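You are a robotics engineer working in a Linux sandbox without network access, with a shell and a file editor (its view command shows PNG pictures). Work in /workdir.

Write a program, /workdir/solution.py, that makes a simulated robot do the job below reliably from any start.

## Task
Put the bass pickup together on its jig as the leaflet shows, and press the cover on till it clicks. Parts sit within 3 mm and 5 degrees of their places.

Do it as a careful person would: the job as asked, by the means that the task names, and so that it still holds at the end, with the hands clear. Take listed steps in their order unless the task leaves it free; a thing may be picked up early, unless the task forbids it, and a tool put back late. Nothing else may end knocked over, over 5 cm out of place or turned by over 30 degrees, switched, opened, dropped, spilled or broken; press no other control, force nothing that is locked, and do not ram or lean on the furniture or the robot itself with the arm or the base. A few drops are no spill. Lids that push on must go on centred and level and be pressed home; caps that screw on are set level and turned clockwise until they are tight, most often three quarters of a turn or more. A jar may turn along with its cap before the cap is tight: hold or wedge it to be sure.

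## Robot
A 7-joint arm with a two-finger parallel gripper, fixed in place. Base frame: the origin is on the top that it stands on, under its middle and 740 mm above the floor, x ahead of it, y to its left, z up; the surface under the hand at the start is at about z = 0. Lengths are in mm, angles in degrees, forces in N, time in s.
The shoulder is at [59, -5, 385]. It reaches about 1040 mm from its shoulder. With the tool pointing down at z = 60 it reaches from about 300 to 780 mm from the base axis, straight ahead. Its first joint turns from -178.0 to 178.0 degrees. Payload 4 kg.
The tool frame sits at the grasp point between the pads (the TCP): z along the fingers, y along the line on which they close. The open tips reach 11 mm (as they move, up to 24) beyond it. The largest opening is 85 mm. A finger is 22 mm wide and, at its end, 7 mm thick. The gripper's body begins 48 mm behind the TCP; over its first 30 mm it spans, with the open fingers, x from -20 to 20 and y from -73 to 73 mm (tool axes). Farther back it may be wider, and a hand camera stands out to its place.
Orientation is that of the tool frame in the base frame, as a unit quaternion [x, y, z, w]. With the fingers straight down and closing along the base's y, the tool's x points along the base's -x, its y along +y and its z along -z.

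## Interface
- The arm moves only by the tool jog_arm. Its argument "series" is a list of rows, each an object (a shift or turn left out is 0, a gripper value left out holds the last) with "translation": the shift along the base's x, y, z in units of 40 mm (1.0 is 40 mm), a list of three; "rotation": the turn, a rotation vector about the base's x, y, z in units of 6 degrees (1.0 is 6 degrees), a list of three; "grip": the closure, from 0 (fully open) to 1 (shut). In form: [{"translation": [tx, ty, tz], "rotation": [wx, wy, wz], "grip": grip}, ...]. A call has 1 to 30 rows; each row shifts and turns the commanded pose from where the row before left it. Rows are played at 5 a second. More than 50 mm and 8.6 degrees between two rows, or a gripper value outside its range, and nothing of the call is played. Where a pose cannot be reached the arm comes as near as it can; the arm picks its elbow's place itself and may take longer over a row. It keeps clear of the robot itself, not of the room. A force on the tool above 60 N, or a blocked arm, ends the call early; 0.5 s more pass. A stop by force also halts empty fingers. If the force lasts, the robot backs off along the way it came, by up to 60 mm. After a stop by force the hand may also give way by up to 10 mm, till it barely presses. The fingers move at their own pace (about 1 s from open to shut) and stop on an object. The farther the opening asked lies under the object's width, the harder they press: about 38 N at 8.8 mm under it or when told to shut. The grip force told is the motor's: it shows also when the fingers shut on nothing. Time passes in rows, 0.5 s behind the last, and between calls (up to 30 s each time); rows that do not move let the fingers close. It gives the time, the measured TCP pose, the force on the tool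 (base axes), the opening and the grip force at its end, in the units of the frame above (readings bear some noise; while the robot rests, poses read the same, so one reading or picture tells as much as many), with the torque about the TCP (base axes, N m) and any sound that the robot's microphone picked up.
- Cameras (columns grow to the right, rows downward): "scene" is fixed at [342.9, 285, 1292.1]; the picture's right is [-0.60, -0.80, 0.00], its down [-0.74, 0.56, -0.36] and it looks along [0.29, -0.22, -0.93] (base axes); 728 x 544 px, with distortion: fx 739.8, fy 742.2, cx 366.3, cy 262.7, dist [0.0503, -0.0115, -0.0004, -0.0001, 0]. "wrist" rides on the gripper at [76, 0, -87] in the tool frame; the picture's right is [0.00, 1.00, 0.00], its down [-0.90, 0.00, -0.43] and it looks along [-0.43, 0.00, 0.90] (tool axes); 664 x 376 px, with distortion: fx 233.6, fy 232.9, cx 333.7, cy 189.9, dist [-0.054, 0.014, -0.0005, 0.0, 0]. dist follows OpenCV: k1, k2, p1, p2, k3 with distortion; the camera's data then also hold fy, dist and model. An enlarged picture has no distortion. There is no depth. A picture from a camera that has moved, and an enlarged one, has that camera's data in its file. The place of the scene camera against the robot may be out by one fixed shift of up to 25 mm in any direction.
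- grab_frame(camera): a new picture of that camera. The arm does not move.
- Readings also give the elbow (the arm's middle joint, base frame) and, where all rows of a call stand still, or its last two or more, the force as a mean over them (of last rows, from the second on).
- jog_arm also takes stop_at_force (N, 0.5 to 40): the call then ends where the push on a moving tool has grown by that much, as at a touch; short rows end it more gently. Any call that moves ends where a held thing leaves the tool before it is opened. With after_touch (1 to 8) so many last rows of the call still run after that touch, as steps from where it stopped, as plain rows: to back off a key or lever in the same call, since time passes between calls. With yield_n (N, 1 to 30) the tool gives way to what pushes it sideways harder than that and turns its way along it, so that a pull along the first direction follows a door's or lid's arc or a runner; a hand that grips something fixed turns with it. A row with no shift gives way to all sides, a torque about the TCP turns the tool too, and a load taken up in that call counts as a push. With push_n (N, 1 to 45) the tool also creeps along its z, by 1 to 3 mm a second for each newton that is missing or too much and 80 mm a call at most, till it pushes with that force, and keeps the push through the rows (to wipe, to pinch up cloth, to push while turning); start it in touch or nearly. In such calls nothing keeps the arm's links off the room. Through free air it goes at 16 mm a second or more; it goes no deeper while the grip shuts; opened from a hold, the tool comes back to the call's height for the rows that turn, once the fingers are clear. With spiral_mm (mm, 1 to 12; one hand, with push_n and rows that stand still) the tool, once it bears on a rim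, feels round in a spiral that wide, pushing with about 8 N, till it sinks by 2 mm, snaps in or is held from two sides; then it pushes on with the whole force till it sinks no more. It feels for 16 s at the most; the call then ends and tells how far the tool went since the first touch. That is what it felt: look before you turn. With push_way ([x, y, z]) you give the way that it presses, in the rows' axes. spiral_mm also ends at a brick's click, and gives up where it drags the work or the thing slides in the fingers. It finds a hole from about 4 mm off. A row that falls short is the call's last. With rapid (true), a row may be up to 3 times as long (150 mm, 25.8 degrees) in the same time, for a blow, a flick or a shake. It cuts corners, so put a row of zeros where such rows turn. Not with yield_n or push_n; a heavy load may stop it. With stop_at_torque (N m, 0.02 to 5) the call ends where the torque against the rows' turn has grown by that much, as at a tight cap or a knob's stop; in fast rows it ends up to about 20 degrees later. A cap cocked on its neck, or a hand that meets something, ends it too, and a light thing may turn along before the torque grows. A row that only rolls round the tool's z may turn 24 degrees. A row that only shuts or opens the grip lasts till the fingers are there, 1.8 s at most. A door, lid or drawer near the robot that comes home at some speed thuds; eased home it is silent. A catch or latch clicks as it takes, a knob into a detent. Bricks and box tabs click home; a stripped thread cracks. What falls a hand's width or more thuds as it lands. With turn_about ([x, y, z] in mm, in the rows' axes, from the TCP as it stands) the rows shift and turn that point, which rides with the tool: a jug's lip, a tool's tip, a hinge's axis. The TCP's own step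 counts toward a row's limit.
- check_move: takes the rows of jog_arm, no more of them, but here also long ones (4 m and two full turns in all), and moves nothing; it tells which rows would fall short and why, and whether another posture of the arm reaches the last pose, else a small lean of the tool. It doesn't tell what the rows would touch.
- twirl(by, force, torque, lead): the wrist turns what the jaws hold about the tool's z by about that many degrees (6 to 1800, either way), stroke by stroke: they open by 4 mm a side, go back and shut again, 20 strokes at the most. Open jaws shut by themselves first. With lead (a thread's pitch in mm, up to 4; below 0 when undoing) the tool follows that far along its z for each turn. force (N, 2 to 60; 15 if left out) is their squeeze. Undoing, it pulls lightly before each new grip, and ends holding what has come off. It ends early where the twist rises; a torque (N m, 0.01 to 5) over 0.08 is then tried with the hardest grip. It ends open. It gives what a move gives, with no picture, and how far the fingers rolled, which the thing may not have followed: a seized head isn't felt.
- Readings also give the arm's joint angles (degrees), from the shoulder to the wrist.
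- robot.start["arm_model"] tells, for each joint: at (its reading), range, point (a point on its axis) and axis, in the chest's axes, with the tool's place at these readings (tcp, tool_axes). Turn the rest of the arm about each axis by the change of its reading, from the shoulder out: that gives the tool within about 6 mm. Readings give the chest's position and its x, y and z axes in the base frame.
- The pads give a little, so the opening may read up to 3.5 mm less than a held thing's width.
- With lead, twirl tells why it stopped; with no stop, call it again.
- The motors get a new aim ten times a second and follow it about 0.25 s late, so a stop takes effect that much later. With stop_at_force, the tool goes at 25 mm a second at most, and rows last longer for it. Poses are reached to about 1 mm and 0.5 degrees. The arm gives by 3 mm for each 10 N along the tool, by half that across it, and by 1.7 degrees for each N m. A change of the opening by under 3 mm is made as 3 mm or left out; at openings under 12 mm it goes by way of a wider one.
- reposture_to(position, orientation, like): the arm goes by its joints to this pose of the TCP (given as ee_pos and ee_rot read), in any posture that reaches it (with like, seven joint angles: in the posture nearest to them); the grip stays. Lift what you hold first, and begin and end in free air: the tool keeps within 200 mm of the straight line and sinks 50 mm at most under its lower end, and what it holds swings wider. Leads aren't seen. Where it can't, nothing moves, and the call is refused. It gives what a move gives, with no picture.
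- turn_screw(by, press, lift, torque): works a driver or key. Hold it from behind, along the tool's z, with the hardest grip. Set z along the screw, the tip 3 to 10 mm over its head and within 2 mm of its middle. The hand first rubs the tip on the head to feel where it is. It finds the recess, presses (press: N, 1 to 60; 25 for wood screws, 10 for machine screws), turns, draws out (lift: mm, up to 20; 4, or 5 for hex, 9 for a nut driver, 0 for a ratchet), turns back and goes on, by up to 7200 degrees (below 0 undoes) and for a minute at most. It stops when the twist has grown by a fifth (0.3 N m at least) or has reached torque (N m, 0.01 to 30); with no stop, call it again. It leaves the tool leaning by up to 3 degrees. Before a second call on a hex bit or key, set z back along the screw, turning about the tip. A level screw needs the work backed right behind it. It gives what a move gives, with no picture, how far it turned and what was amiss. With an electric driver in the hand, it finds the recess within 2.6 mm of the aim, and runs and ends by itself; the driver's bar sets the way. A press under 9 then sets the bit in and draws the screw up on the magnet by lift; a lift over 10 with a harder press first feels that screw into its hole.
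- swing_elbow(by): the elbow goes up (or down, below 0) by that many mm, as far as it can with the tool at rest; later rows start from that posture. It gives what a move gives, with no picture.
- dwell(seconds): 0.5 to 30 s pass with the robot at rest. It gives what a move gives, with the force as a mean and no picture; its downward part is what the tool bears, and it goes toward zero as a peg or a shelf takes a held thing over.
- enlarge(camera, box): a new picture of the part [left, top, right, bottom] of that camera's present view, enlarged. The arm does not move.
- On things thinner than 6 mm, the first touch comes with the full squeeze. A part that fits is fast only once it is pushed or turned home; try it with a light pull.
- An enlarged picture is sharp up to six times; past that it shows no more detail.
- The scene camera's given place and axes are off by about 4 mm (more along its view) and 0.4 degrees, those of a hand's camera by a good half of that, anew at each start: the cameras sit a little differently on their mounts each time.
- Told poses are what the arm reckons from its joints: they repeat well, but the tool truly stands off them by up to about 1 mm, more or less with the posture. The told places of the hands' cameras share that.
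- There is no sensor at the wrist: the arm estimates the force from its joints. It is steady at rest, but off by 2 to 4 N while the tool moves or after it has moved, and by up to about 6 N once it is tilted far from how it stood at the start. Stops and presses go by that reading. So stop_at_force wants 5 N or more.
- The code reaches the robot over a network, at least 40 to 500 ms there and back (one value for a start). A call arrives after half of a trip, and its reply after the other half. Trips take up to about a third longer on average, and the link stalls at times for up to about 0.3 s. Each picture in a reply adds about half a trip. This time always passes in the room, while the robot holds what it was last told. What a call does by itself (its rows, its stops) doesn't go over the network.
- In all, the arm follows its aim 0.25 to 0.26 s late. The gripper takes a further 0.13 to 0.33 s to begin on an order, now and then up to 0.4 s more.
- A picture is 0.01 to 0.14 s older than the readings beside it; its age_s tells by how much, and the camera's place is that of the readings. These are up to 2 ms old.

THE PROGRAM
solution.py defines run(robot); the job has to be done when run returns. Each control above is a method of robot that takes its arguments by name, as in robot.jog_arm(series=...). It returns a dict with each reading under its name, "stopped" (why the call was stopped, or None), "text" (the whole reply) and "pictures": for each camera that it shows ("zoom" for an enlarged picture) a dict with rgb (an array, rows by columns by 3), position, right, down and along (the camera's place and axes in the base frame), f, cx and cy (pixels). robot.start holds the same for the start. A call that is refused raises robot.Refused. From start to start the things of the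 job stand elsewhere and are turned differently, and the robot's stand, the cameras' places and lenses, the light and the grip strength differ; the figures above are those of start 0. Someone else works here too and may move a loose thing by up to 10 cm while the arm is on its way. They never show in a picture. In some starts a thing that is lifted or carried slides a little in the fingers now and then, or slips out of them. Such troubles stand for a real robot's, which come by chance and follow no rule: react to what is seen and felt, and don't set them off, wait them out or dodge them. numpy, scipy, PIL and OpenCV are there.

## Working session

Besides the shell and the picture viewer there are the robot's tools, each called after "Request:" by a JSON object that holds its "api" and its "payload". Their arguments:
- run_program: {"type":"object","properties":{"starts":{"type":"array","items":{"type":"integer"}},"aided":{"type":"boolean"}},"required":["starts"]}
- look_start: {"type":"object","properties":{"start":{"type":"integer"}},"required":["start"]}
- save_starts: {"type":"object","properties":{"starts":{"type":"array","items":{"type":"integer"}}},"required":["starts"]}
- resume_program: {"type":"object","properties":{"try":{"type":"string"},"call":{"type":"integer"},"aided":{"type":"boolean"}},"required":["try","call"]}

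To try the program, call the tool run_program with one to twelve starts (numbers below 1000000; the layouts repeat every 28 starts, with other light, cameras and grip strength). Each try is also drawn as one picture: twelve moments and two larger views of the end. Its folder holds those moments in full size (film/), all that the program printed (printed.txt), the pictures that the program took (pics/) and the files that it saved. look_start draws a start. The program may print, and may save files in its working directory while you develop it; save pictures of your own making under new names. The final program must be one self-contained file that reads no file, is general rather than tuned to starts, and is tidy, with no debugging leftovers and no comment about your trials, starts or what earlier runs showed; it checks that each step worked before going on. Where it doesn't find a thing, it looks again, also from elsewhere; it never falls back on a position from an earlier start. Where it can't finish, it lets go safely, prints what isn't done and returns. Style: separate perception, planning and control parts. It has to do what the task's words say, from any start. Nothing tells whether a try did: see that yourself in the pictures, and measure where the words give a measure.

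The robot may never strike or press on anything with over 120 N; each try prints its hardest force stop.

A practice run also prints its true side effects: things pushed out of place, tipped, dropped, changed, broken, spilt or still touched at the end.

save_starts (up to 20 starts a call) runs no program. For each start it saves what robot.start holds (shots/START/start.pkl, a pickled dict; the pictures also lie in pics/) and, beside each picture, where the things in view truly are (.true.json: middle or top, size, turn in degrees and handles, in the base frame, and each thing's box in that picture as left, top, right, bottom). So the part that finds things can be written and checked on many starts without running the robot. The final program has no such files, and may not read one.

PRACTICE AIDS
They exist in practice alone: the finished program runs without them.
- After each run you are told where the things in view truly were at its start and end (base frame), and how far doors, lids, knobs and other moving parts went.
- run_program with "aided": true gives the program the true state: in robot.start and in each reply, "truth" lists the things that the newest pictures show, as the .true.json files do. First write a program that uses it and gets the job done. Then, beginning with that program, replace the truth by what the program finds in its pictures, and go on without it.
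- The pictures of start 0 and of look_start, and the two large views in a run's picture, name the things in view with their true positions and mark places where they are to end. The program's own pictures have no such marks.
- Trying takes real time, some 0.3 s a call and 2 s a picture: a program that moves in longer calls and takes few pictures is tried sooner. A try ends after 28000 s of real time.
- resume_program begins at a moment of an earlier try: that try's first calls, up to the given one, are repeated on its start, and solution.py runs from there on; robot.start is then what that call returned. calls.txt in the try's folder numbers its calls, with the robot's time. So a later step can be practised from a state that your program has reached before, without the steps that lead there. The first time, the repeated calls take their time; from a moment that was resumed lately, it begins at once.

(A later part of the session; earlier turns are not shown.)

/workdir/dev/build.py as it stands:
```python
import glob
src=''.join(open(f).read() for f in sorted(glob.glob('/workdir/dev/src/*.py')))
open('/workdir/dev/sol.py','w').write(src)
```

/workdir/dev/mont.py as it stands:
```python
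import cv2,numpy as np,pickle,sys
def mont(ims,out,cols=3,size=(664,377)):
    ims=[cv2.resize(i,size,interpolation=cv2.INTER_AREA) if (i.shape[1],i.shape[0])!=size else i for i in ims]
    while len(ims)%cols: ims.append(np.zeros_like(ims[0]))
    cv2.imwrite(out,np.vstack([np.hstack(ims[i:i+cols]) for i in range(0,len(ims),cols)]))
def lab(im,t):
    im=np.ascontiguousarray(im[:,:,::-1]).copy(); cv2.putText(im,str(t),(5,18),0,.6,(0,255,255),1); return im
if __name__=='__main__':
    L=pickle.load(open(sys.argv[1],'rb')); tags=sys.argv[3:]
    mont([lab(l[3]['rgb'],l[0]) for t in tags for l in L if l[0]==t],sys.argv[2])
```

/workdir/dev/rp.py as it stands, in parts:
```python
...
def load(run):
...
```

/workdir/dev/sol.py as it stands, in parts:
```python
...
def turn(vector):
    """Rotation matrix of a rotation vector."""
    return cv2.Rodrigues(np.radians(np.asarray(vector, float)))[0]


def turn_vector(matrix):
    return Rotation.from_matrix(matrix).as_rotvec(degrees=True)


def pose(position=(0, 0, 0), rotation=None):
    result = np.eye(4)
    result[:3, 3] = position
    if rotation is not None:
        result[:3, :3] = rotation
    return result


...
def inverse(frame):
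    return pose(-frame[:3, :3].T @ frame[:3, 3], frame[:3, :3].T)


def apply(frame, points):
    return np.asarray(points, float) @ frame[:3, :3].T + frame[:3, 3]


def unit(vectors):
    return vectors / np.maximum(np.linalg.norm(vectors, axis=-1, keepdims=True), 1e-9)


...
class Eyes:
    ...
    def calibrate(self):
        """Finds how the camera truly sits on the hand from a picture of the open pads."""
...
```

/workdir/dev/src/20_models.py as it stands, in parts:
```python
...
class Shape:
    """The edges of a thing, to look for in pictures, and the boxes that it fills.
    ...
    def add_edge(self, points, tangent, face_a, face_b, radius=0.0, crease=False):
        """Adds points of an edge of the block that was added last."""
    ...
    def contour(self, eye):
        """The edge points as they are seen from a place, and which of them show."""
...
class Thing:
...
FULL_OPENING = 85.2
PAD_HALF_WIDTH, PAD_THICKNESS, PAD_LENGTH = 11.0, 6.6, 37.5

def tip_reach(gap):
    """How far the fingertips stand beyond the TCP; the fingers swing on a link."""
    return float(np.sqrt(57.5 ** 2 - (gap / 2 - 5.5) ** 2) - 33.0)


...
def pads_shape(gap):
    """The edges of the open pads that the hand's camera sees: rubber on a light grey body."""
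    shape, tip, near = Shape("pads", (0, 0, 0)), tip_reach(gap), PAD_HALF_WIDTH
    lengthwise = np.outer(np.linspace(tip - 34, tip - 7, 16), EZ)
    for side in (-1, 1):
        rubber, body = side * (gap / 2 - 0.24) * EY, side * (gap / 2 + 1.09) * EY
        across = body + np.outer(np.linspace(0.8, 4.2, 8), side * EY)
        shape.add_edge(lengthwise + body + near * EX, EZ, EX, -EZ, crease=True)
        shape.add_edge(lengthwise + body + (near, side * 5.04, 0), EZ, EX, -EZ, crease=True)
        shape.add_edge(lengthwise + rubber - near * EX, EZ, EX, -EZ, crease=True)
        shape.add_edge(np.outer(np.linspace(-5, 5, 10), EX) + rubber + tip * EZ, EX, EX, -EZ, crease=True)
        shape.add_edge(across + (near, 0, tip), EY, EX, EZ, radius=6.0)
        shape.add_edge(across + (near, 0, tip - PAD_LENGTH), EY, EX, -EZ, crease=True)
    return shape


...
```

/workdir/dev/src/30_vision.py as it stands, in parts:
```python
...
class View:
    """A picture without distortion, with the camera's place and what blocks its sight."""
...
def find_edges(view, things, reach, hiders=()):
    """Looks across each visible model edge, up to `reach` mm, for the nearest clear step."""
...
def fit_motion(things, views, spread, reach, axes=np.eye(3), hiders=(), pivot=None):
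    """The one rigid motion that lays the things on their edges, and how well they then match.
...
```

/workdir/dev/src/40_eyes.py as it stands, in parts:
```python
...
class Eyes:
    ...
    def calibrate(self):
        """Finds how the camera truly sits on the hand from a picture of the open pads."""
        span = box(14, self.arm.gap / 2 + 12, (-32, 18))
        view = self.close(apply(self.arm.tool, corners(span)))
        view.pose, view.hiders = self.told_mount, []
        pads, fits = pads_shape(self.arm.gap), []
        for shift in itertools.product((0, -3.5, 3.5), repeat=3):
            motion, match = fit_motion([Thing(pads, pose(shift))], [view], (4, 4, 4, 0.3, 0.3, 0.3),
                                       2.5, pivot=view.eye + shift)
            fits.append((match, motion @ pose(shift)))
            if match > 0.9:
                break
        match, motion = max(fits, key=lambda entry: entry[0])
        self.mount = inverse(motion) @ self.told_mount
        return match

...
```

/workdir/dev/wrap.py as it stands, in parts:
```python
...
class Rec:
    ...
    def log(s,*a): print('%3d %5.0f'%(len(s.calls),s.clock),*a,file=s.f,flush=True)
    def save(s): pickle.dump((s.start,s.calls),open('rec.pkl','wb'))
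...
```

View /workdir/v/a.png

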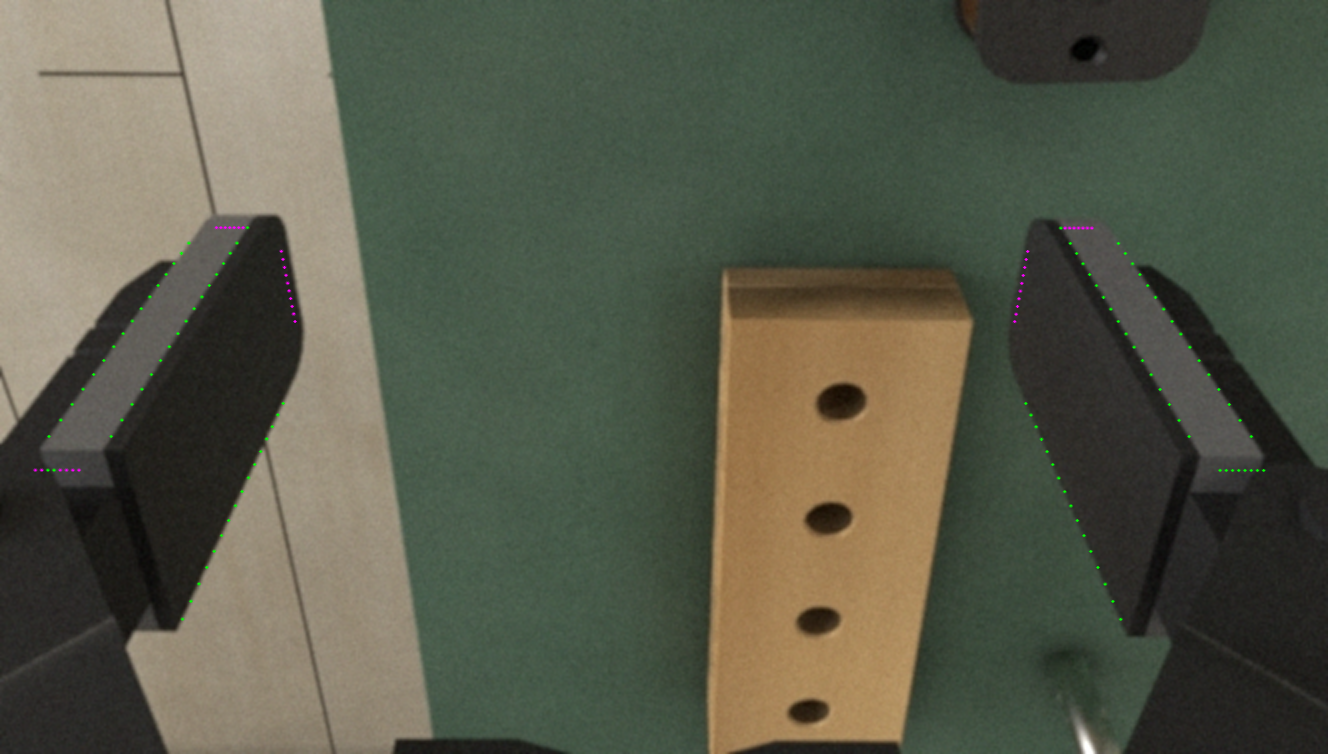

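```bash
cd /workdir; sed -i 's/(4, 4, 4, 0.3, 0.3, 0.3),/(9, 9, 9, 2, 2, 2),/' dev/src/40_eyes.py; python3 - <<'E'
import sys; sys.path.insert(0,'/workdir/dev')
from rp import *
L=pickle.load(open('/workdir/runs/004_start5/log.pkl','rb'))
a=unit(np.array([-.43,0,.9029])); M=pose((76,0,-87),np.c_[EY,np.cross(a,EY),a])
l=[l for l in L if l[0]=='fing0'][0]; v=View(l[3]); v.pose=M
for sh in list(itertools.product((0,-3.5,3.5),repeat=3))[:12]:
    m,match=fit_motion([Thing(pads_shape(85.2),pose(sh))],[v],(9,9,9,2,2,2),2.5,pivot=v.eye+sh); m=m@pose(sh)
    c=inverse(M)@inverse(m)@M; print(sh,round(match,2),c[:3,3],turn_vector(c[:3,:3]))
E
```

```text
(0, 0, 0) 0.99 [0.46 1.88 1.27] [-0.36  0.22 -0.41]
(0, 0, -3.5) 0.46 [-1.25 -1.13  5.53] [-0.18  0.6  -0.69]
(0, 0, 3.5) 0.99 [0.44 2.1  1.15] [-0.24  0.22 -0.41]
(0, -3.5, 0) 0.62 [ 5.16 -4.97  2.88] [-3.7  -1.81 -0.46]
(0, -3.5, -3.5) 0.55 [1.56 1.68 4.3 ] [1.36 0.84 1.14]
(0, -3.5, 3.5) 0.51 [ 3.73  0.22 -4.87] [-0.72 -0.13 -0.4 ]
(0, 3.5, 0) 0.34 [-1.35  0.38  1.73] [-0.36 -0.25  1.2 ]
(0, 3.5, -3.5) 0.34 [-4.69 -1.61  6.44] [-0.36  0.39 -0.83]
(0, 3.5, 3.5) 0.34 [-4.04  1.05  0.24] [-0.53  0.13 -0.69]
(-3.5, 0, 0) 0.42 [-2.97 -1.85  0.39] [0.12 1.56 0.68]
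(-3.5, 0, -3.5) 0.44 [-6.45 -4.28  5.06] [-0.84  2.04 -1.57]
(-3.5, 0, 3.5) 0.41 [-5.87 -3.99  0.43] [-1.96  1.92 -1.1 ]
```

Request:
{"api": "run_program", "payload": {"starts": [0,3,7,11,2,10], "aided": true}}

```text
start 0: the program ran to its end; ended at 74 s after 35 calls; force stops 0; side effects: none; picture: runs/007_start0/film.png
truly, at the start (base frame, mm): pickup base plate middle [704.0, 116.0, 12.0], turned 52.0 degrees; ferrite bar middle [808.0, 67.0, 18.0], turned 179.0 degrees; ferrite bar middle [808.0, 107.0, 18.0], turned 179.0 degrees; pole piece middle [439.0, -30.0, 13.0], turned 9.0 degrees; pole piece middle [615.0, 53.0, 13.0], turned -152.0 degrees; pole piece middle [541.0, -165.0, 13.0], turned 51.0 degrees; pole piece middle [680.0, -141.0, 13.0], turned 152.0 degrees; wound coil middle [569.0, 40.0, 7.0], turned 77.0 degrees; pickup cover middle [385.0, -136.0, 12.0], turned 32.0 degrees; leaflet middle [670.0, -332.0, 133.0], turned -174.0 degrees
truly, at the end (base frame, mm): pickup base plate middle [704.0, 116.0, 12.0], turned 52.0 degrees; ferrite bar middle [808.0, 67.0, 18.0], turned 179.0 degrees; ferrite bar middle [808.0, 107.0, 18.0], turned 179.0 degrees; pole piece middle [439.0, -30.0, 13.0], turned 9.0 degrees; pole piece middle [615.0, 53.0, 13.0], turned -152.0 degrees; pole piece middle [680.0, -141.0, 13.0], turned 152.0 degrees; wound coil middle [569.0, 40.0, 7.0], turned 77.0 degrees; pickup cover middle [385.0, -136.0, 12.0], turned 32.0 degrees; parts rest middle [808.0, 52.0, 8.0], turned 179.0 degrees; leaflet middle [670.0, -332.0, 133.0], turned -174.0 degrees; drilled block middle [465.0, 75.0, 7.0], turned 180.0 degrees

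start 3: the program ran to its end; ended at 72 s after 35 calls; force stops 0; side effects: none; picture: runs/007_start3/film.png
truly, at the start (base frame, mm): pickup base plate middle [606.0, 88.0, 13.0], turned -33.0 degrees; ferrite bar middle [723.0, 44.0, 18.0], turned 163.0 degrees; ferrite bar middle [735.0, 82.0, 18.0], turned 163.0 degrees; pole piece middle [563.0, -28.0, 13.0], turned -55.0 degrees; pole piece middle [327.0, 51.0, 13.0], turned -37.0 degrees; pole piece middle [449.0, 4.0, 13.0], turned -109.0 degrees; pole piece middle [592.0, -156.0, 13.0], turned 165.0 degrees; wound coil middle [559.0, 70.0, 7.0], turned -28.0 degrees; pickup cover middle [388.0, -156.0, 12.0], turned 52.0 degrees; leaflet middle [559.0, -335.0, 133.0], turned -177.0 degrees
truly, at the end (base frame, mm): pickup base plate middle [606.0, 88.0, 13.0], turned -33.0 degrees; ferrite bar middle [723.0, 44.0, 18.0], turned 163.0 degrees; ferrite bar middle [735.0, 82.0, 18.0], turned 163.0 degrees; pole piece middle [563.0, -28.0, 13.0], turned -55.0 degrees; pole piece middle [327.0, 51.0, 13.0], turned -37.0 degrees; pole piece middle [449.0, 4.0, 13.0], turned -109.0 degrees; pole piece middle [592.0, -156.0, 13.0], turned 165.0 degrees; wound coil middle [559.0, 70.0, 7.0], turned -28.0 degrees; parts rest middle [719.0, 29.0, 8.0], turned 163.0 degrees; leaflet middle [559.0, -335.0, 133.0], turned -177.0 degrees; drilled block middle [415.0, 75.0, 7.0], turned 180.0 degrees

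start 7: the program ran to its end; ended at 110 s after 55 calls; force stops 0; side effects: none; picture: runs/007_start7/film.png
truly, at the start (base frame, mm): pickup base plate middle [490.0, -440.0, 9.0], turned 63.0 degrees; ferrite bar middle [556.0, -567.0, 18.0], turned 139.0 degrees; ferrite bar middle [582.0, -536.0, 18.0], turned 139.0 degrees; pole piece middle [411.0, -545.0, 13.0], turned -130.0 degrees; pole piece middle [251.0, -176.0, 13.0], turned -57.0 degrees; pole piece middle [135.0, -394.0, 13.0], turned -175.0 degrees; pole piece middle [166.0, -452.0, 13.0], turned -29.0 degrees; wound coil middle [393.0, -386.0, 7.0], turned -161.0 degrees; pickup cover middle [96.0, -229.0, 12.0], turned 159.0 degrees; leaflet middle [128.0, -615.0, 133.0], turned 132.0 degrees; drilled block middle [311.0, -276.0, 7.0], turned 135.0 degrees
truly, at the end (base frame, mm): pickup base plate middle [490.0, -440.0, 9.0], turned 63.0 degrees; ferrite bar middle [556.0, -567.0, 18.0], turned 139.0 degrees; ferrite bar middle [582.0, -536.0, 18.0], turned 139.0 degrees; pole piece middle [411.0, -545.0, 13.0], turned -130.0 degrees; pole piece middle [251.0, -176.0, 13.0], turned -57.0 degrees; pole piece middle [135.0, -394.0, 13.0], turned -175.0 degrees; wound coil middle [393.0, -386.0, 7.0], turned -161.0 degrees; pickup cover middle [96.0, -229.0, 12.0], turned 159.0 degrees; leaflet middle [128.0, -615.0, 133.0], turned 132.0 degrees; parts rest middle [546.0, -578.0, 8.0], turned 139.0 degrees; drilled block middle [311.0, -276.0, 7.0], turned 135.0 degrees

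start 11: the program ran to its end; ended at 76 s after 36 calls; force stops 0; side effects: none; picture: runs/007_start11/film.png
truly, at the start (base frame, mm): pickup base plate middle [747.0, -8.0, 9.0], turned -126.0 degrees; ferrite bar middle [832.0, -47.0, 18.0], turned 145.0 degrees; ferrite bar middle [856.0, -14.0, 18.0], turned 145.0 degrees; pole piece middle [431.0, -246.0, 13.0], turned 84.0 degrees; pole piece middle [643.0, 23.0, 13.0], turned -142.0 degrees; pole piece middle [635.0, -38.0, 13.0], turned 95.0 degrees; pole piece middle [403.0, -63.0, 13.0], turned 177.0 degrees; wound coil middle [310.0, 2.0, 7.0], turned -49.0 degrees; pickup cover middle [436.0, -159.0, 12.0], turned -27.0 degrees; drilled block middle [465.0, 25.0, 7.0], turned 180.0 degrees
truly, at the end (base frame, mm): pickup base plate middle [747.0, -8.0, 9.0], turned -126.0 degrees; ferrite bar middle [832.0, -47.0, 18.0], turned 145.0 degrees; ferrite bar middle [856.0, -14.0, 18.0], turned 145.0 degrees; pole piece middle [431.0, -246.0, 13.0], turned 84.0 degrees; pole piece middle [643.0, 23.0, 13.0], turned -142.0 degrees; pole piece middle [635.0, -38.0, 13.0], turned 95.0 degrees; pole piece middle [403.0, -63.0, 13.0], turned 177.0 degrees; wound coil middle [310.0, 2.0, 7.0], turned -49.0 degrees; pickup cover middle [436.0, -159.0, 12.0], turned -27.0 degrees; parts rest middle [824.0, -59.0, 8.0], turned 145.0 degrees; leaflet middle [678.0, -377.0, 133.0], turned 174.0 degrees; drilled block middle [465.0, 25.0, 7.0], turned 180.0 degrees

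start 2: the program ran to its end; ended at 84 s after 36 calls; force stops 0; side effects: none; picture: runs/007_start2/film.png
truly, at the start (base frame, mm): pickup base plate middle [688.0, 2.0, 9.0], turned 128.0 degrees; ferrite bar middle [835.0, 26.0, 18.0], turned -174.0 degrees; ferrite bar middle [831.0, 66.0, 18.0], turned -174.0 degrees; pole piece middle [393.0, 28.0, 13.0], turned -28.0 degrees; pole piece middle [556.0, 66.0, 13.0], turned -69.0 degrees; pole piece middle [509.0, -192.0, 13.0], turned -126.0 degrees; pole piece middle [421.0, -208.0, 13.0], turned 153.0 degrees; wound coil middle [584.0, -36.0, 7.0], turned 167.0 degrees; pickup cover middle [383.0, -119.0, 12.0], turned 170.0 degrees; leaflet middle [684.0, -345.0, 133.0], turned -174.0 degrees; drilled block middle [482.0, 58.0, 7.0], turned 173.0 degrees
truly, at the end (base frame, mm): pickup base plate middle [688.0, 2.0, 9.0], turned 128.0 degrees; ferrite bar middle [835.0, 26.0, 18.0], turned -174.0 degrees; ferrite bar middle [831.0, 66.0, 18.0], turned -174.0 degrees; pole piece middle [393.0, 28.0, 13.0], turned -28.0 degrees; pole piece middle [556.0, 66.0, 13.0], turned -69.0 degrees; pole piece middle [509.0, -192.0, 13.0], turned -126.0 degrees; pole piece middle [421.0, -208.0, 13.0], turned 153.0 degrees; wound coil middle [584.0, -36.0, 7.0], turned 167.0 degrees; pickup cover middle [383.0, -119.0, 12.0], turned 170.0 degrees; leaflet middle [684.0, -345.0, 133.0], turned -174.0 degrees; parts rest middle [837.0, 11.0, 8.0], turned -174.0 degrees; drilled block middle [482.0, 58.0, 7.0], turned 173.0 degrees

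start 10: the program ran to its end; ended at 80 s after 35 calls; force stops 0; side effects: none; picture: runs/007_start10/film.png
truly, at the start (base frame, mm): pickup base plate middle [433.0, 513.0, 9.0], turned 70.0 degrees; ferrite bar middle [625.0, 577.0, 18.0], turned -133.0 degrees; ferrite bar middle [596.0, 604.0, 18.0], turned -133.0 degrees; pole piece middle [371.0, 418.0, 13.0], turned 17.0 degrees; pole piece middle [478.0, 214.0, 13.0], turned 139.0 degrees; pole piece middle [352.0, 253.0, 13.0], turned -153.0 degrees; pole piece middle [380.0, 321.0, 13.0], turned 116.0 degrees; wound coil middle [460.0, 394.0, 7.0], turned 7.0 degrees; pickup cover middle [380.0, 144.0, 12.0], turned 130.0 degrees; drilled block middle [311.0, 346.0, 7.0], turned -135.0 degrees
truly, at the end (base frame, mm): pickup base plate middle [433.0, 513.0, 9.0], turned 70.0 degrees; ferrite bar middle [625.0, 577.0, 18.0], turned -133.0 degrees; ferrite bar middle [596.0, 604.0, 18.0], turned -133.0 degrees; pole piece middle [371.0, 418.0, 13.0], turned 17.0 degrees; pole piece middle [352.0, 253.0, 13.0], turned -153.0 degrees; pole piece middle [380.0, 321.0, 13.0], turned 116.0 degrees; wound coil middle [460.0, 394.0, 7.0], turned 7.0 degrees; pickup cover middle [380.0, 144.0, 12.0], turned 130.0 degrees; leaflet middle [755.0, 236.0, 133.0], turned -144.0 degrees; parts rest middle [636.0, 566.0, 8.0], turned -133.0 degrees; drilled block middle [311.0, 346.0, 7.0], turned -135.0 degrees
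```

```bash
cd /workdir; for f in runs/007*/log.txt; do echo $f; cut -c11- $f | sed -E 's/^(.{9})[^|]* tilt ([0-9.]+) (m[0-9.]+) \| err/\1 t\2 \3/; s/ foot.*//' | tr '\n' ';' | tr -s ' '; echo; done
```

```text
runs/007_start0/log.txt
calibrate match 0.99;corr [ 0.76 -0.34 0.41] [-0.56 -0.11 0.19];jig [642.3 -89. -0. ] yaw 0.0 tilt 0.0 m0.96;leaflet [ 655.7 -235.9 1. ] yaw -173.3 tilt 63.0 m0.87;parts res t0.0 m0.72 [-3.3 2.9 -4.3] y0.3 t0;drilled b t0.0 m0.84 [-3.4 0.7 0.3] y0.0 t0;base plat t10.7 m0.87 [-1.7 0. -6.2] y0.5 t12;coil [565 t0.0 m0.79 [-3.1 -0. 0.2] y0.5 t0;cover [ 3 t0.0 m0.87 [-3.2 0.6 0.7] y0.2 t0;ferrite b t1.2 m0.97 [-2.7 2.8 -3.9] y1.6 t0;ferrite b t3.6 m0.93 [-3.4 1.8 -2.8] y1.9 t0;pole piec t0.0 m0.80 [-2.4 0.5 -0. ] y-51.0 t0;pole piec t0.0 m0.92 [-3.1 0.6 0. ] y28.0 t0;pole piec t0.0 m0.72 [-2.5 -0.1 -0. ] y-9.0 t0;pole piec t0.0 m0.80 [-2. -0.5 -0. ] y-28.0 t0;jigc [ 0.4 -0.03 -0.78] [-0.06 -0.02 0.02] jig [644.8 -89.7 0.1] yaw 0.3 tilt 0.0 m0.99;
runs/007_start10/log.txt
calibrate match 0.99;corr [-0.18 0.06 0.35] [-0.38 -0.07 -0. ];jig [552.9 357.4 -0.6] yaw 45.0 tilt 0.0 m0.94;leaflet [696.9 314.8 1. ] yaw -144.1 tilt 63.0 m0.93;parts res t0.0 m1.00 [-2.3 1.4 -4.8] y0.4 t0;drilled b t0.0 m0.90 [-1.6 0.6 0.4] y0.2 t0;base plat t0.0 m0.95 [-2.1 0.6 -6. ] y0.4 t0;coil [458 t0.0 m0.75 [-1.7 0.3 -0.3] y0.7 t0;cover [37 t0.0 m1.00 [-2.4 0.6 0.4] y-0.5 t0;ferrite b t0.0 m1.00 [-1.9 -0.6 -0. ] y0.2 t0;ferrite b t10.8 m0.85 [-1.2 -1. 0.7] y-4.0 t0;pole piec t0.0 m0.87 [-1.8 -0.1 0. ] y41.0 t0;pole piec t0.0 m0.87 [-2.3 -0.6 -0. ] y64.0 t0;pole piec t0.0 m0.80 [-1.2 -0.8 -0. ] y-17.0 t0;pole piec t0.0 m0.88 [-0.9 -0.5 0. ] y-27.0 t0;jigc [-0.62 0.27 -0.9 ] [-0.04 0.18 -0.09] jig [555. 357.2 0. ] yaw 45.1 tilt 0.0 m1.00;
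runs/007_start11/log.txt
calibrate match 0.99;corr [-0.48 -0.45 2.79] [-0.34 0.1 0.06];jig [ 643.5 -139.3 -0.6] yaw 0.1 tilt 0.0 m0.94;leaflet [ 629.2 -275.2 1. ] yaw 173.8 tilt 63.0 m0.81;parts res t0.0 m0.64 [-1.1 1.4 -4.3] y-0.5 t0;drilled b t0.0 m0.74 [-1.5 0.1 0.2] y-0.2 t0;base plat t0.0 m0.95 [-1.5 0.6 -6.8] y0.2 t0;coil [308 t0.0 m0.89 [-1.6 0.2 0.3] y-0.3 t0;cover [ 4 t0.0 m0.97 [-1.1 -0.1 0.8] y0.1 t0;ferrite b t0.0 m1.00 [-1.8 -0.8 -0.1] y-0.4 t0;ferrite b t0.0 m0.92 [-0.7 -0.2 -0. ] y-1.0 t0;pole piec t0.0 m0.75 [-1.3 -0.1 -0. ] y85.0 t0;pole piec t0.0 m0.67 [-1.1 0.8 -0. ] y-84.0 t0;pole piec t0.0 m0.73 [-1.7 -0.3 -0. ] y-38.0 t0;pole piec t0.0 m0.68 [-1.4 -0.2 -0. ] y3.0 t0;jigc [-0.54 -0.44 1.87] [-0.04 0.07 -0.09] jig [ 644.9 -139.7 -0.4] yaw 0.1 tilt 0.0 m0.99;
runs/007_start2/log.txt
calibrate match 0.98;corr [-0.58 -0.72 0.29] [-0.36 -0.06 0.22];jig [ 643.2 -139.7 -0.8] yaw -0.1 tilt 0.0 m0.98;leaflet [ 672.4 -248.9 1. ] yaw -174.4 tilt 63.0 m0.89;parts res t0.0 m0.65 [-0.7 -1.3 -3.7] y-0.4 t0;drilled b t0.0 m0.94 [-2.1 0.4 -0.1] y-0.1 t0;base plat t0.0 m0.97 [-1.9 -0.2 -6.5] y0.3 t0;coil [581 t7.1 m0.82 [-2.2 -0.9 -0.7] y-0.6 t0;cover [ 3 t0.0 m0.97 [-2.4 0.4 0.5] y0.2 t0;ferrite b t0.0 m0.99 [-1.6 -1.8 -0.3] y-0.5 t0;ferrite b t0.6 m0.93 [-1. 0.7 -3.5] y-0.3 t0;pole piec t0.0 m0.70 [-2. 0.1 -0. ] y-54.0 t0;pole piec t0.0 m0.82 [-2.3 -0.7 -0. ] y28.0 t0;pole piec t0.0 m0.85 [-2. -0.1 -0. ] y27.0 t0;pole piec t0.0 m0.90 [-2.2 -1.4 -0. ] y69.0 t0;jigc [-0.52 -0.43 -0.71] [-0.07 0.01 0.15] jig [ 644.2 -140.4 -0.3] yaw 0.0 tilt 0.0 m0.99;
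runs/007_start3/log.txt
calibrate match 0.95;corr [1.59 0.04 0.88] [-0.43 0.14 0.11];jig [593.1 -89.1 -0.3] yaw 0.0 tilt 0.0 m0.95;leaflet [ 551.9 -238.9 0.8] yaw -176.7 tilt 63.0 m0.97;parts res t0.0 m0.70 [-2.2 2.1 -4.9] y0.4 t0;drilled b t0.0 m0.84 [-2.3 0.7 0.2] y-0.2 t0;base plat t4.9 m0.92 [-2.2 1. -6.7] y-0.2 t4;coil [556 t5.7 m0.74 [-2.3 -0.2 0.8] y0.7 t0;cover [ 3 t0.0 m0.97 [-2.2 0.8 1. ] y-0.3 t0;ferrite b t0.0 m1.00 [-2.2 0.2 -0.3] y0.1 t0;ferrite b t0.0 m0.93 [-1.7 0. -0.1] y0.2 t0;pole piec t0.0 m0.69 [-2. -0.1 -0. ] y-71.0 t0;pole piec t0.0 m0.76 [-2. 0.8 -0. ] y15.0 t0;pole piec t0.0 m0.77 [-2.2 0.5 -0. ] y55.0 t0;pole piec t0.0 m0.75 [-2.1 -0.2 -0. ] y37.0 t0;jigc [ 1.94 0.37 -0.15] [-0.11 0.06 0.09] jig [594.6 -89.6 0.2] yaw 0.0 tilt 0.0 m1.00;
runs/007_start7/log.txt
calibrate match 0.99;fit pole piece [ 408.2 -853.4 -0. ] yaw -0.0 tilt 0.0 m0.17;fit pole piece [ 455. -499.4 -0. ] yaw -0.0 tilt 0.0 m0.23;fit pole piece [ 70.1 -387.7 0. ] yaw 0.0 tilt 0.0 m0.00;fit pole piece [108.6 -68. -0.1] yaw 0.0 tilt 0.0 m0.12;fit pole piece [ 460.1 -431.7 0. ] yaw 0.0 tilt 0.0 m0.00;fit pole piece [ 467.2 -793.9 0. ] yaw 0.0 tilt 0.0 m0.19;fit pole piece [ 402.6 -858.4 -0. ] yaw -0.0 tilt 0.0 m0.17;corr [-1.13 0.31 -1.49] [-0.39 0.04 0.08];jig [ 321.9 -516.5 -0. ] yaw 135.0 tilt 0.0 m0.85;leaflet [ 198.5 -546.5 1.1] yaw 132.1 tilt 63.0 m0.98;parts res t0.0 m0.64 [-0.3 2.2 -3.7] y0.5 t0;drilled b t0.0 m0.71 [-0.7 3.8 0.6] y-0.2 t0;base plat t0.0 m0.96 [-0.6 3. -6.5] y0.2 t0;coil [ 39 t0.0 m0.85 [-0.5 3.7 0.3] y0.3 t0;cover [ t0.0 m0.95 [-1. 3.1 1.4] y-0.2 t0;ferrite b t0.0 m1.00 [-1.4 2.6 -0. ] y0.9 t0;ferrite b t0.0 m0.96 [-1.3 3.3 -0.1] y1.1 t0;pole piec t0.0 m0.78 [-1.2 3.7 0. ] y57.0 t0;pole piec t0.0 m0.85 [-0.5 3.9 -0. ] y-5.0 t0;pole piec t0.0 m0.80 [-0.7 2.6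 -0. ] y29.0 t0;pole piec t0.0 m0.77 [-0.8 2.3 0. ] y-50.0 t0;jigc [-1.04 0.98 -2.68] [ 0.05 0.07 -0.06] jig [ 322. -518.4 -0.1] yaw 135.2 tilt 0.0 m0.98;
```

```bash
cd /workdir; cat > dev/padfit.py <<'E'
import sys; sys.path.insert(0,'/workdir/dev')
from rp import *
from scipy.optimize import least_squares
D=[]
for s in(0,3,7,11,2,10):
    V,T,calls=load(f'007_start{s}'+('' if s!=1 else '/')); v=[v for v in V.values() if v.kind=='enlarge'][0]; v.hiders=[]
    l=[l for l in open(f'/workdir/runs/007_start{s}/log.txt') if 'jigc' in l][0]
    c=[float(x) for x in l.split('jigc')[1].replace('[',' ').replace(']',' ').split()[:6]]
    D.append((v,v.eyes.told_mount,np.array(c),v.eyes.mount))
def pads(gap,p):
    g0,a,b,c,r,toe,far=p
    shape, tip, near = Shape("pads", (0, 0, 0)), tip_reach(gap), 11
    for side in (-1, 1):
        def at(x,y,back): return np.c_[np.broadcast_arrays(x,side*(gap/2+y+toe*back/30),tip-back)]
        back=np.linspace(7,34,16)
        for x,y in((near,a),(near,b),(-far,g0)): shape.add_edge(at(x,y,back),EZ,EX,-EZ,crease=True)
        shape.add_edge(at(np.linspace(-5,5,10),g0,0),EX,EX,-EZ,crease=True)
        shape.add_edge(at(near,np.linspace(2,5.2,8),0),EY,EX,EZ,radius=r)
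        shape.add_edge(at(near,np.linspace(2,5.2,8),c),EY,EX,-EZ,crease=True)
    return shape
x=np.r_[-.24,1.09,6.13,37.5,6,0,11,np.zeros(18)]; x0=x.copy()
E=[]
for v,M,c,m in D:
    v.pose=m; e=find_edges(v,[Thing(pads(v.gap,x[:7]),np.eye(4))],.7); E.append((e,e.normals@v.pose[:3,:3],len(e.points)))
def res(x):
    o=[]
    for i,((v,M,c,m),(e,n,_)) in enumerate(zip(D,E)):
        cam=M@pose(c[:3]+x[7+3*i:10+3*i],turn(c[3:])); P,sh=pads(v.gap,x[:7]).contour(cam[:3,3])
        o.append(dot(n,apply(inverse(cam),P))*e.found)
    return np.r_[np.concatenate(o),(x-x0)*np.r_[[.01]*6,float(sys.argv[2]),[float(sys.argv[1])]*18]]
r=least_squares(res,x,loss='soft_l1',f_scale=.1); x=r.x
print(x[:7],np.median(np.abs(r.fun)),x[7:].reshape(6,3).mean(0),x[7:].reshape(6,3).std(0))
E
python3 dev/padfit.py 0.01 10;python3 dev/padfit.py 0.3 .01
```

```text
[-3.03 -2.73  1.85 36.43  8.02 -0.05 11.  ] 0.026869145559025753 [-0.14  2.64  9.25] [0.11 0.16 0.2 ]
[ 0.07  1.59  6.66 37.64  4.98 -0.04 10.97] 0.02404694013152664 [-0.15 -0.01  0.04] [0.11 0.15 0.09]
```

```bash
cd /workdir; python3 - <<'E'
p='dev/src/20_models.py'; s=open(p).read()
s=s.replace("side * (gap / 2 - 0.24) * EY, side * (gap / 2 + 1.09) * EY","side * (gap / 2 + 0.05) * EY, side * (gap / 2 + 1.57) * EY").replace("side * 5.04","side * 5.07").replace("radius=6.0","radius=5.0").replace("11.0, 6.6, 37.5","11.0, 6.6, 37.6")
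open(p,'w').write(s)
E
python3 - <<'E'
import sys; sys.path.insert(0,'/workdir/dev')
from rp import *
for s in(0,3,7,11,2,10):
    V,T,calls=load(f'007_start{s}'); v=[v for v in V.values() if v.kind=='enlarge'][0]; ey=v.eyes
    l=[l for l in open(f'/workdir/runs/007_start{s}/log.txt') if 'jigc' in l][0]
    j=np.array([float(x) for x in l.split('jigc')[1].replace('[',' ').replace(']',' ').split()[:6]])
    ey.close=lambda p:v; ey.arm.gap=v.gap; m=ey.calibrate(); c=inverse(ey.told_mount)@ey.mount
    print(s,round(m,2),c[:3,3]-j[:3],turn_vector(c[:3,:3])-j[3:]); np.save(f'/workdir/runs/007_start{s}/mount.npy',ey.mount)
E
```

```text
0 0.99 [ 0.63 -0.18  0.19] [-0.23 -0.2   0.23]
3 1.0 [ 0.2  -0.37  0.08] [-0.16 -0.12  0.16]
7 0.99 [ 0.09 -0.44  0.14] [-0.11 -0.1   0.19]
11 0.99 [ 0.3   0.1  -0.06] [-0.03 -0.06  0.22]
2 0.98 [ 0.02 -0.39  0.03] [-0.16 -0.1   0.09]
10 1.0 [0.49 0.07 0.21] [ 0.03 -0.26  0.1 ]
```

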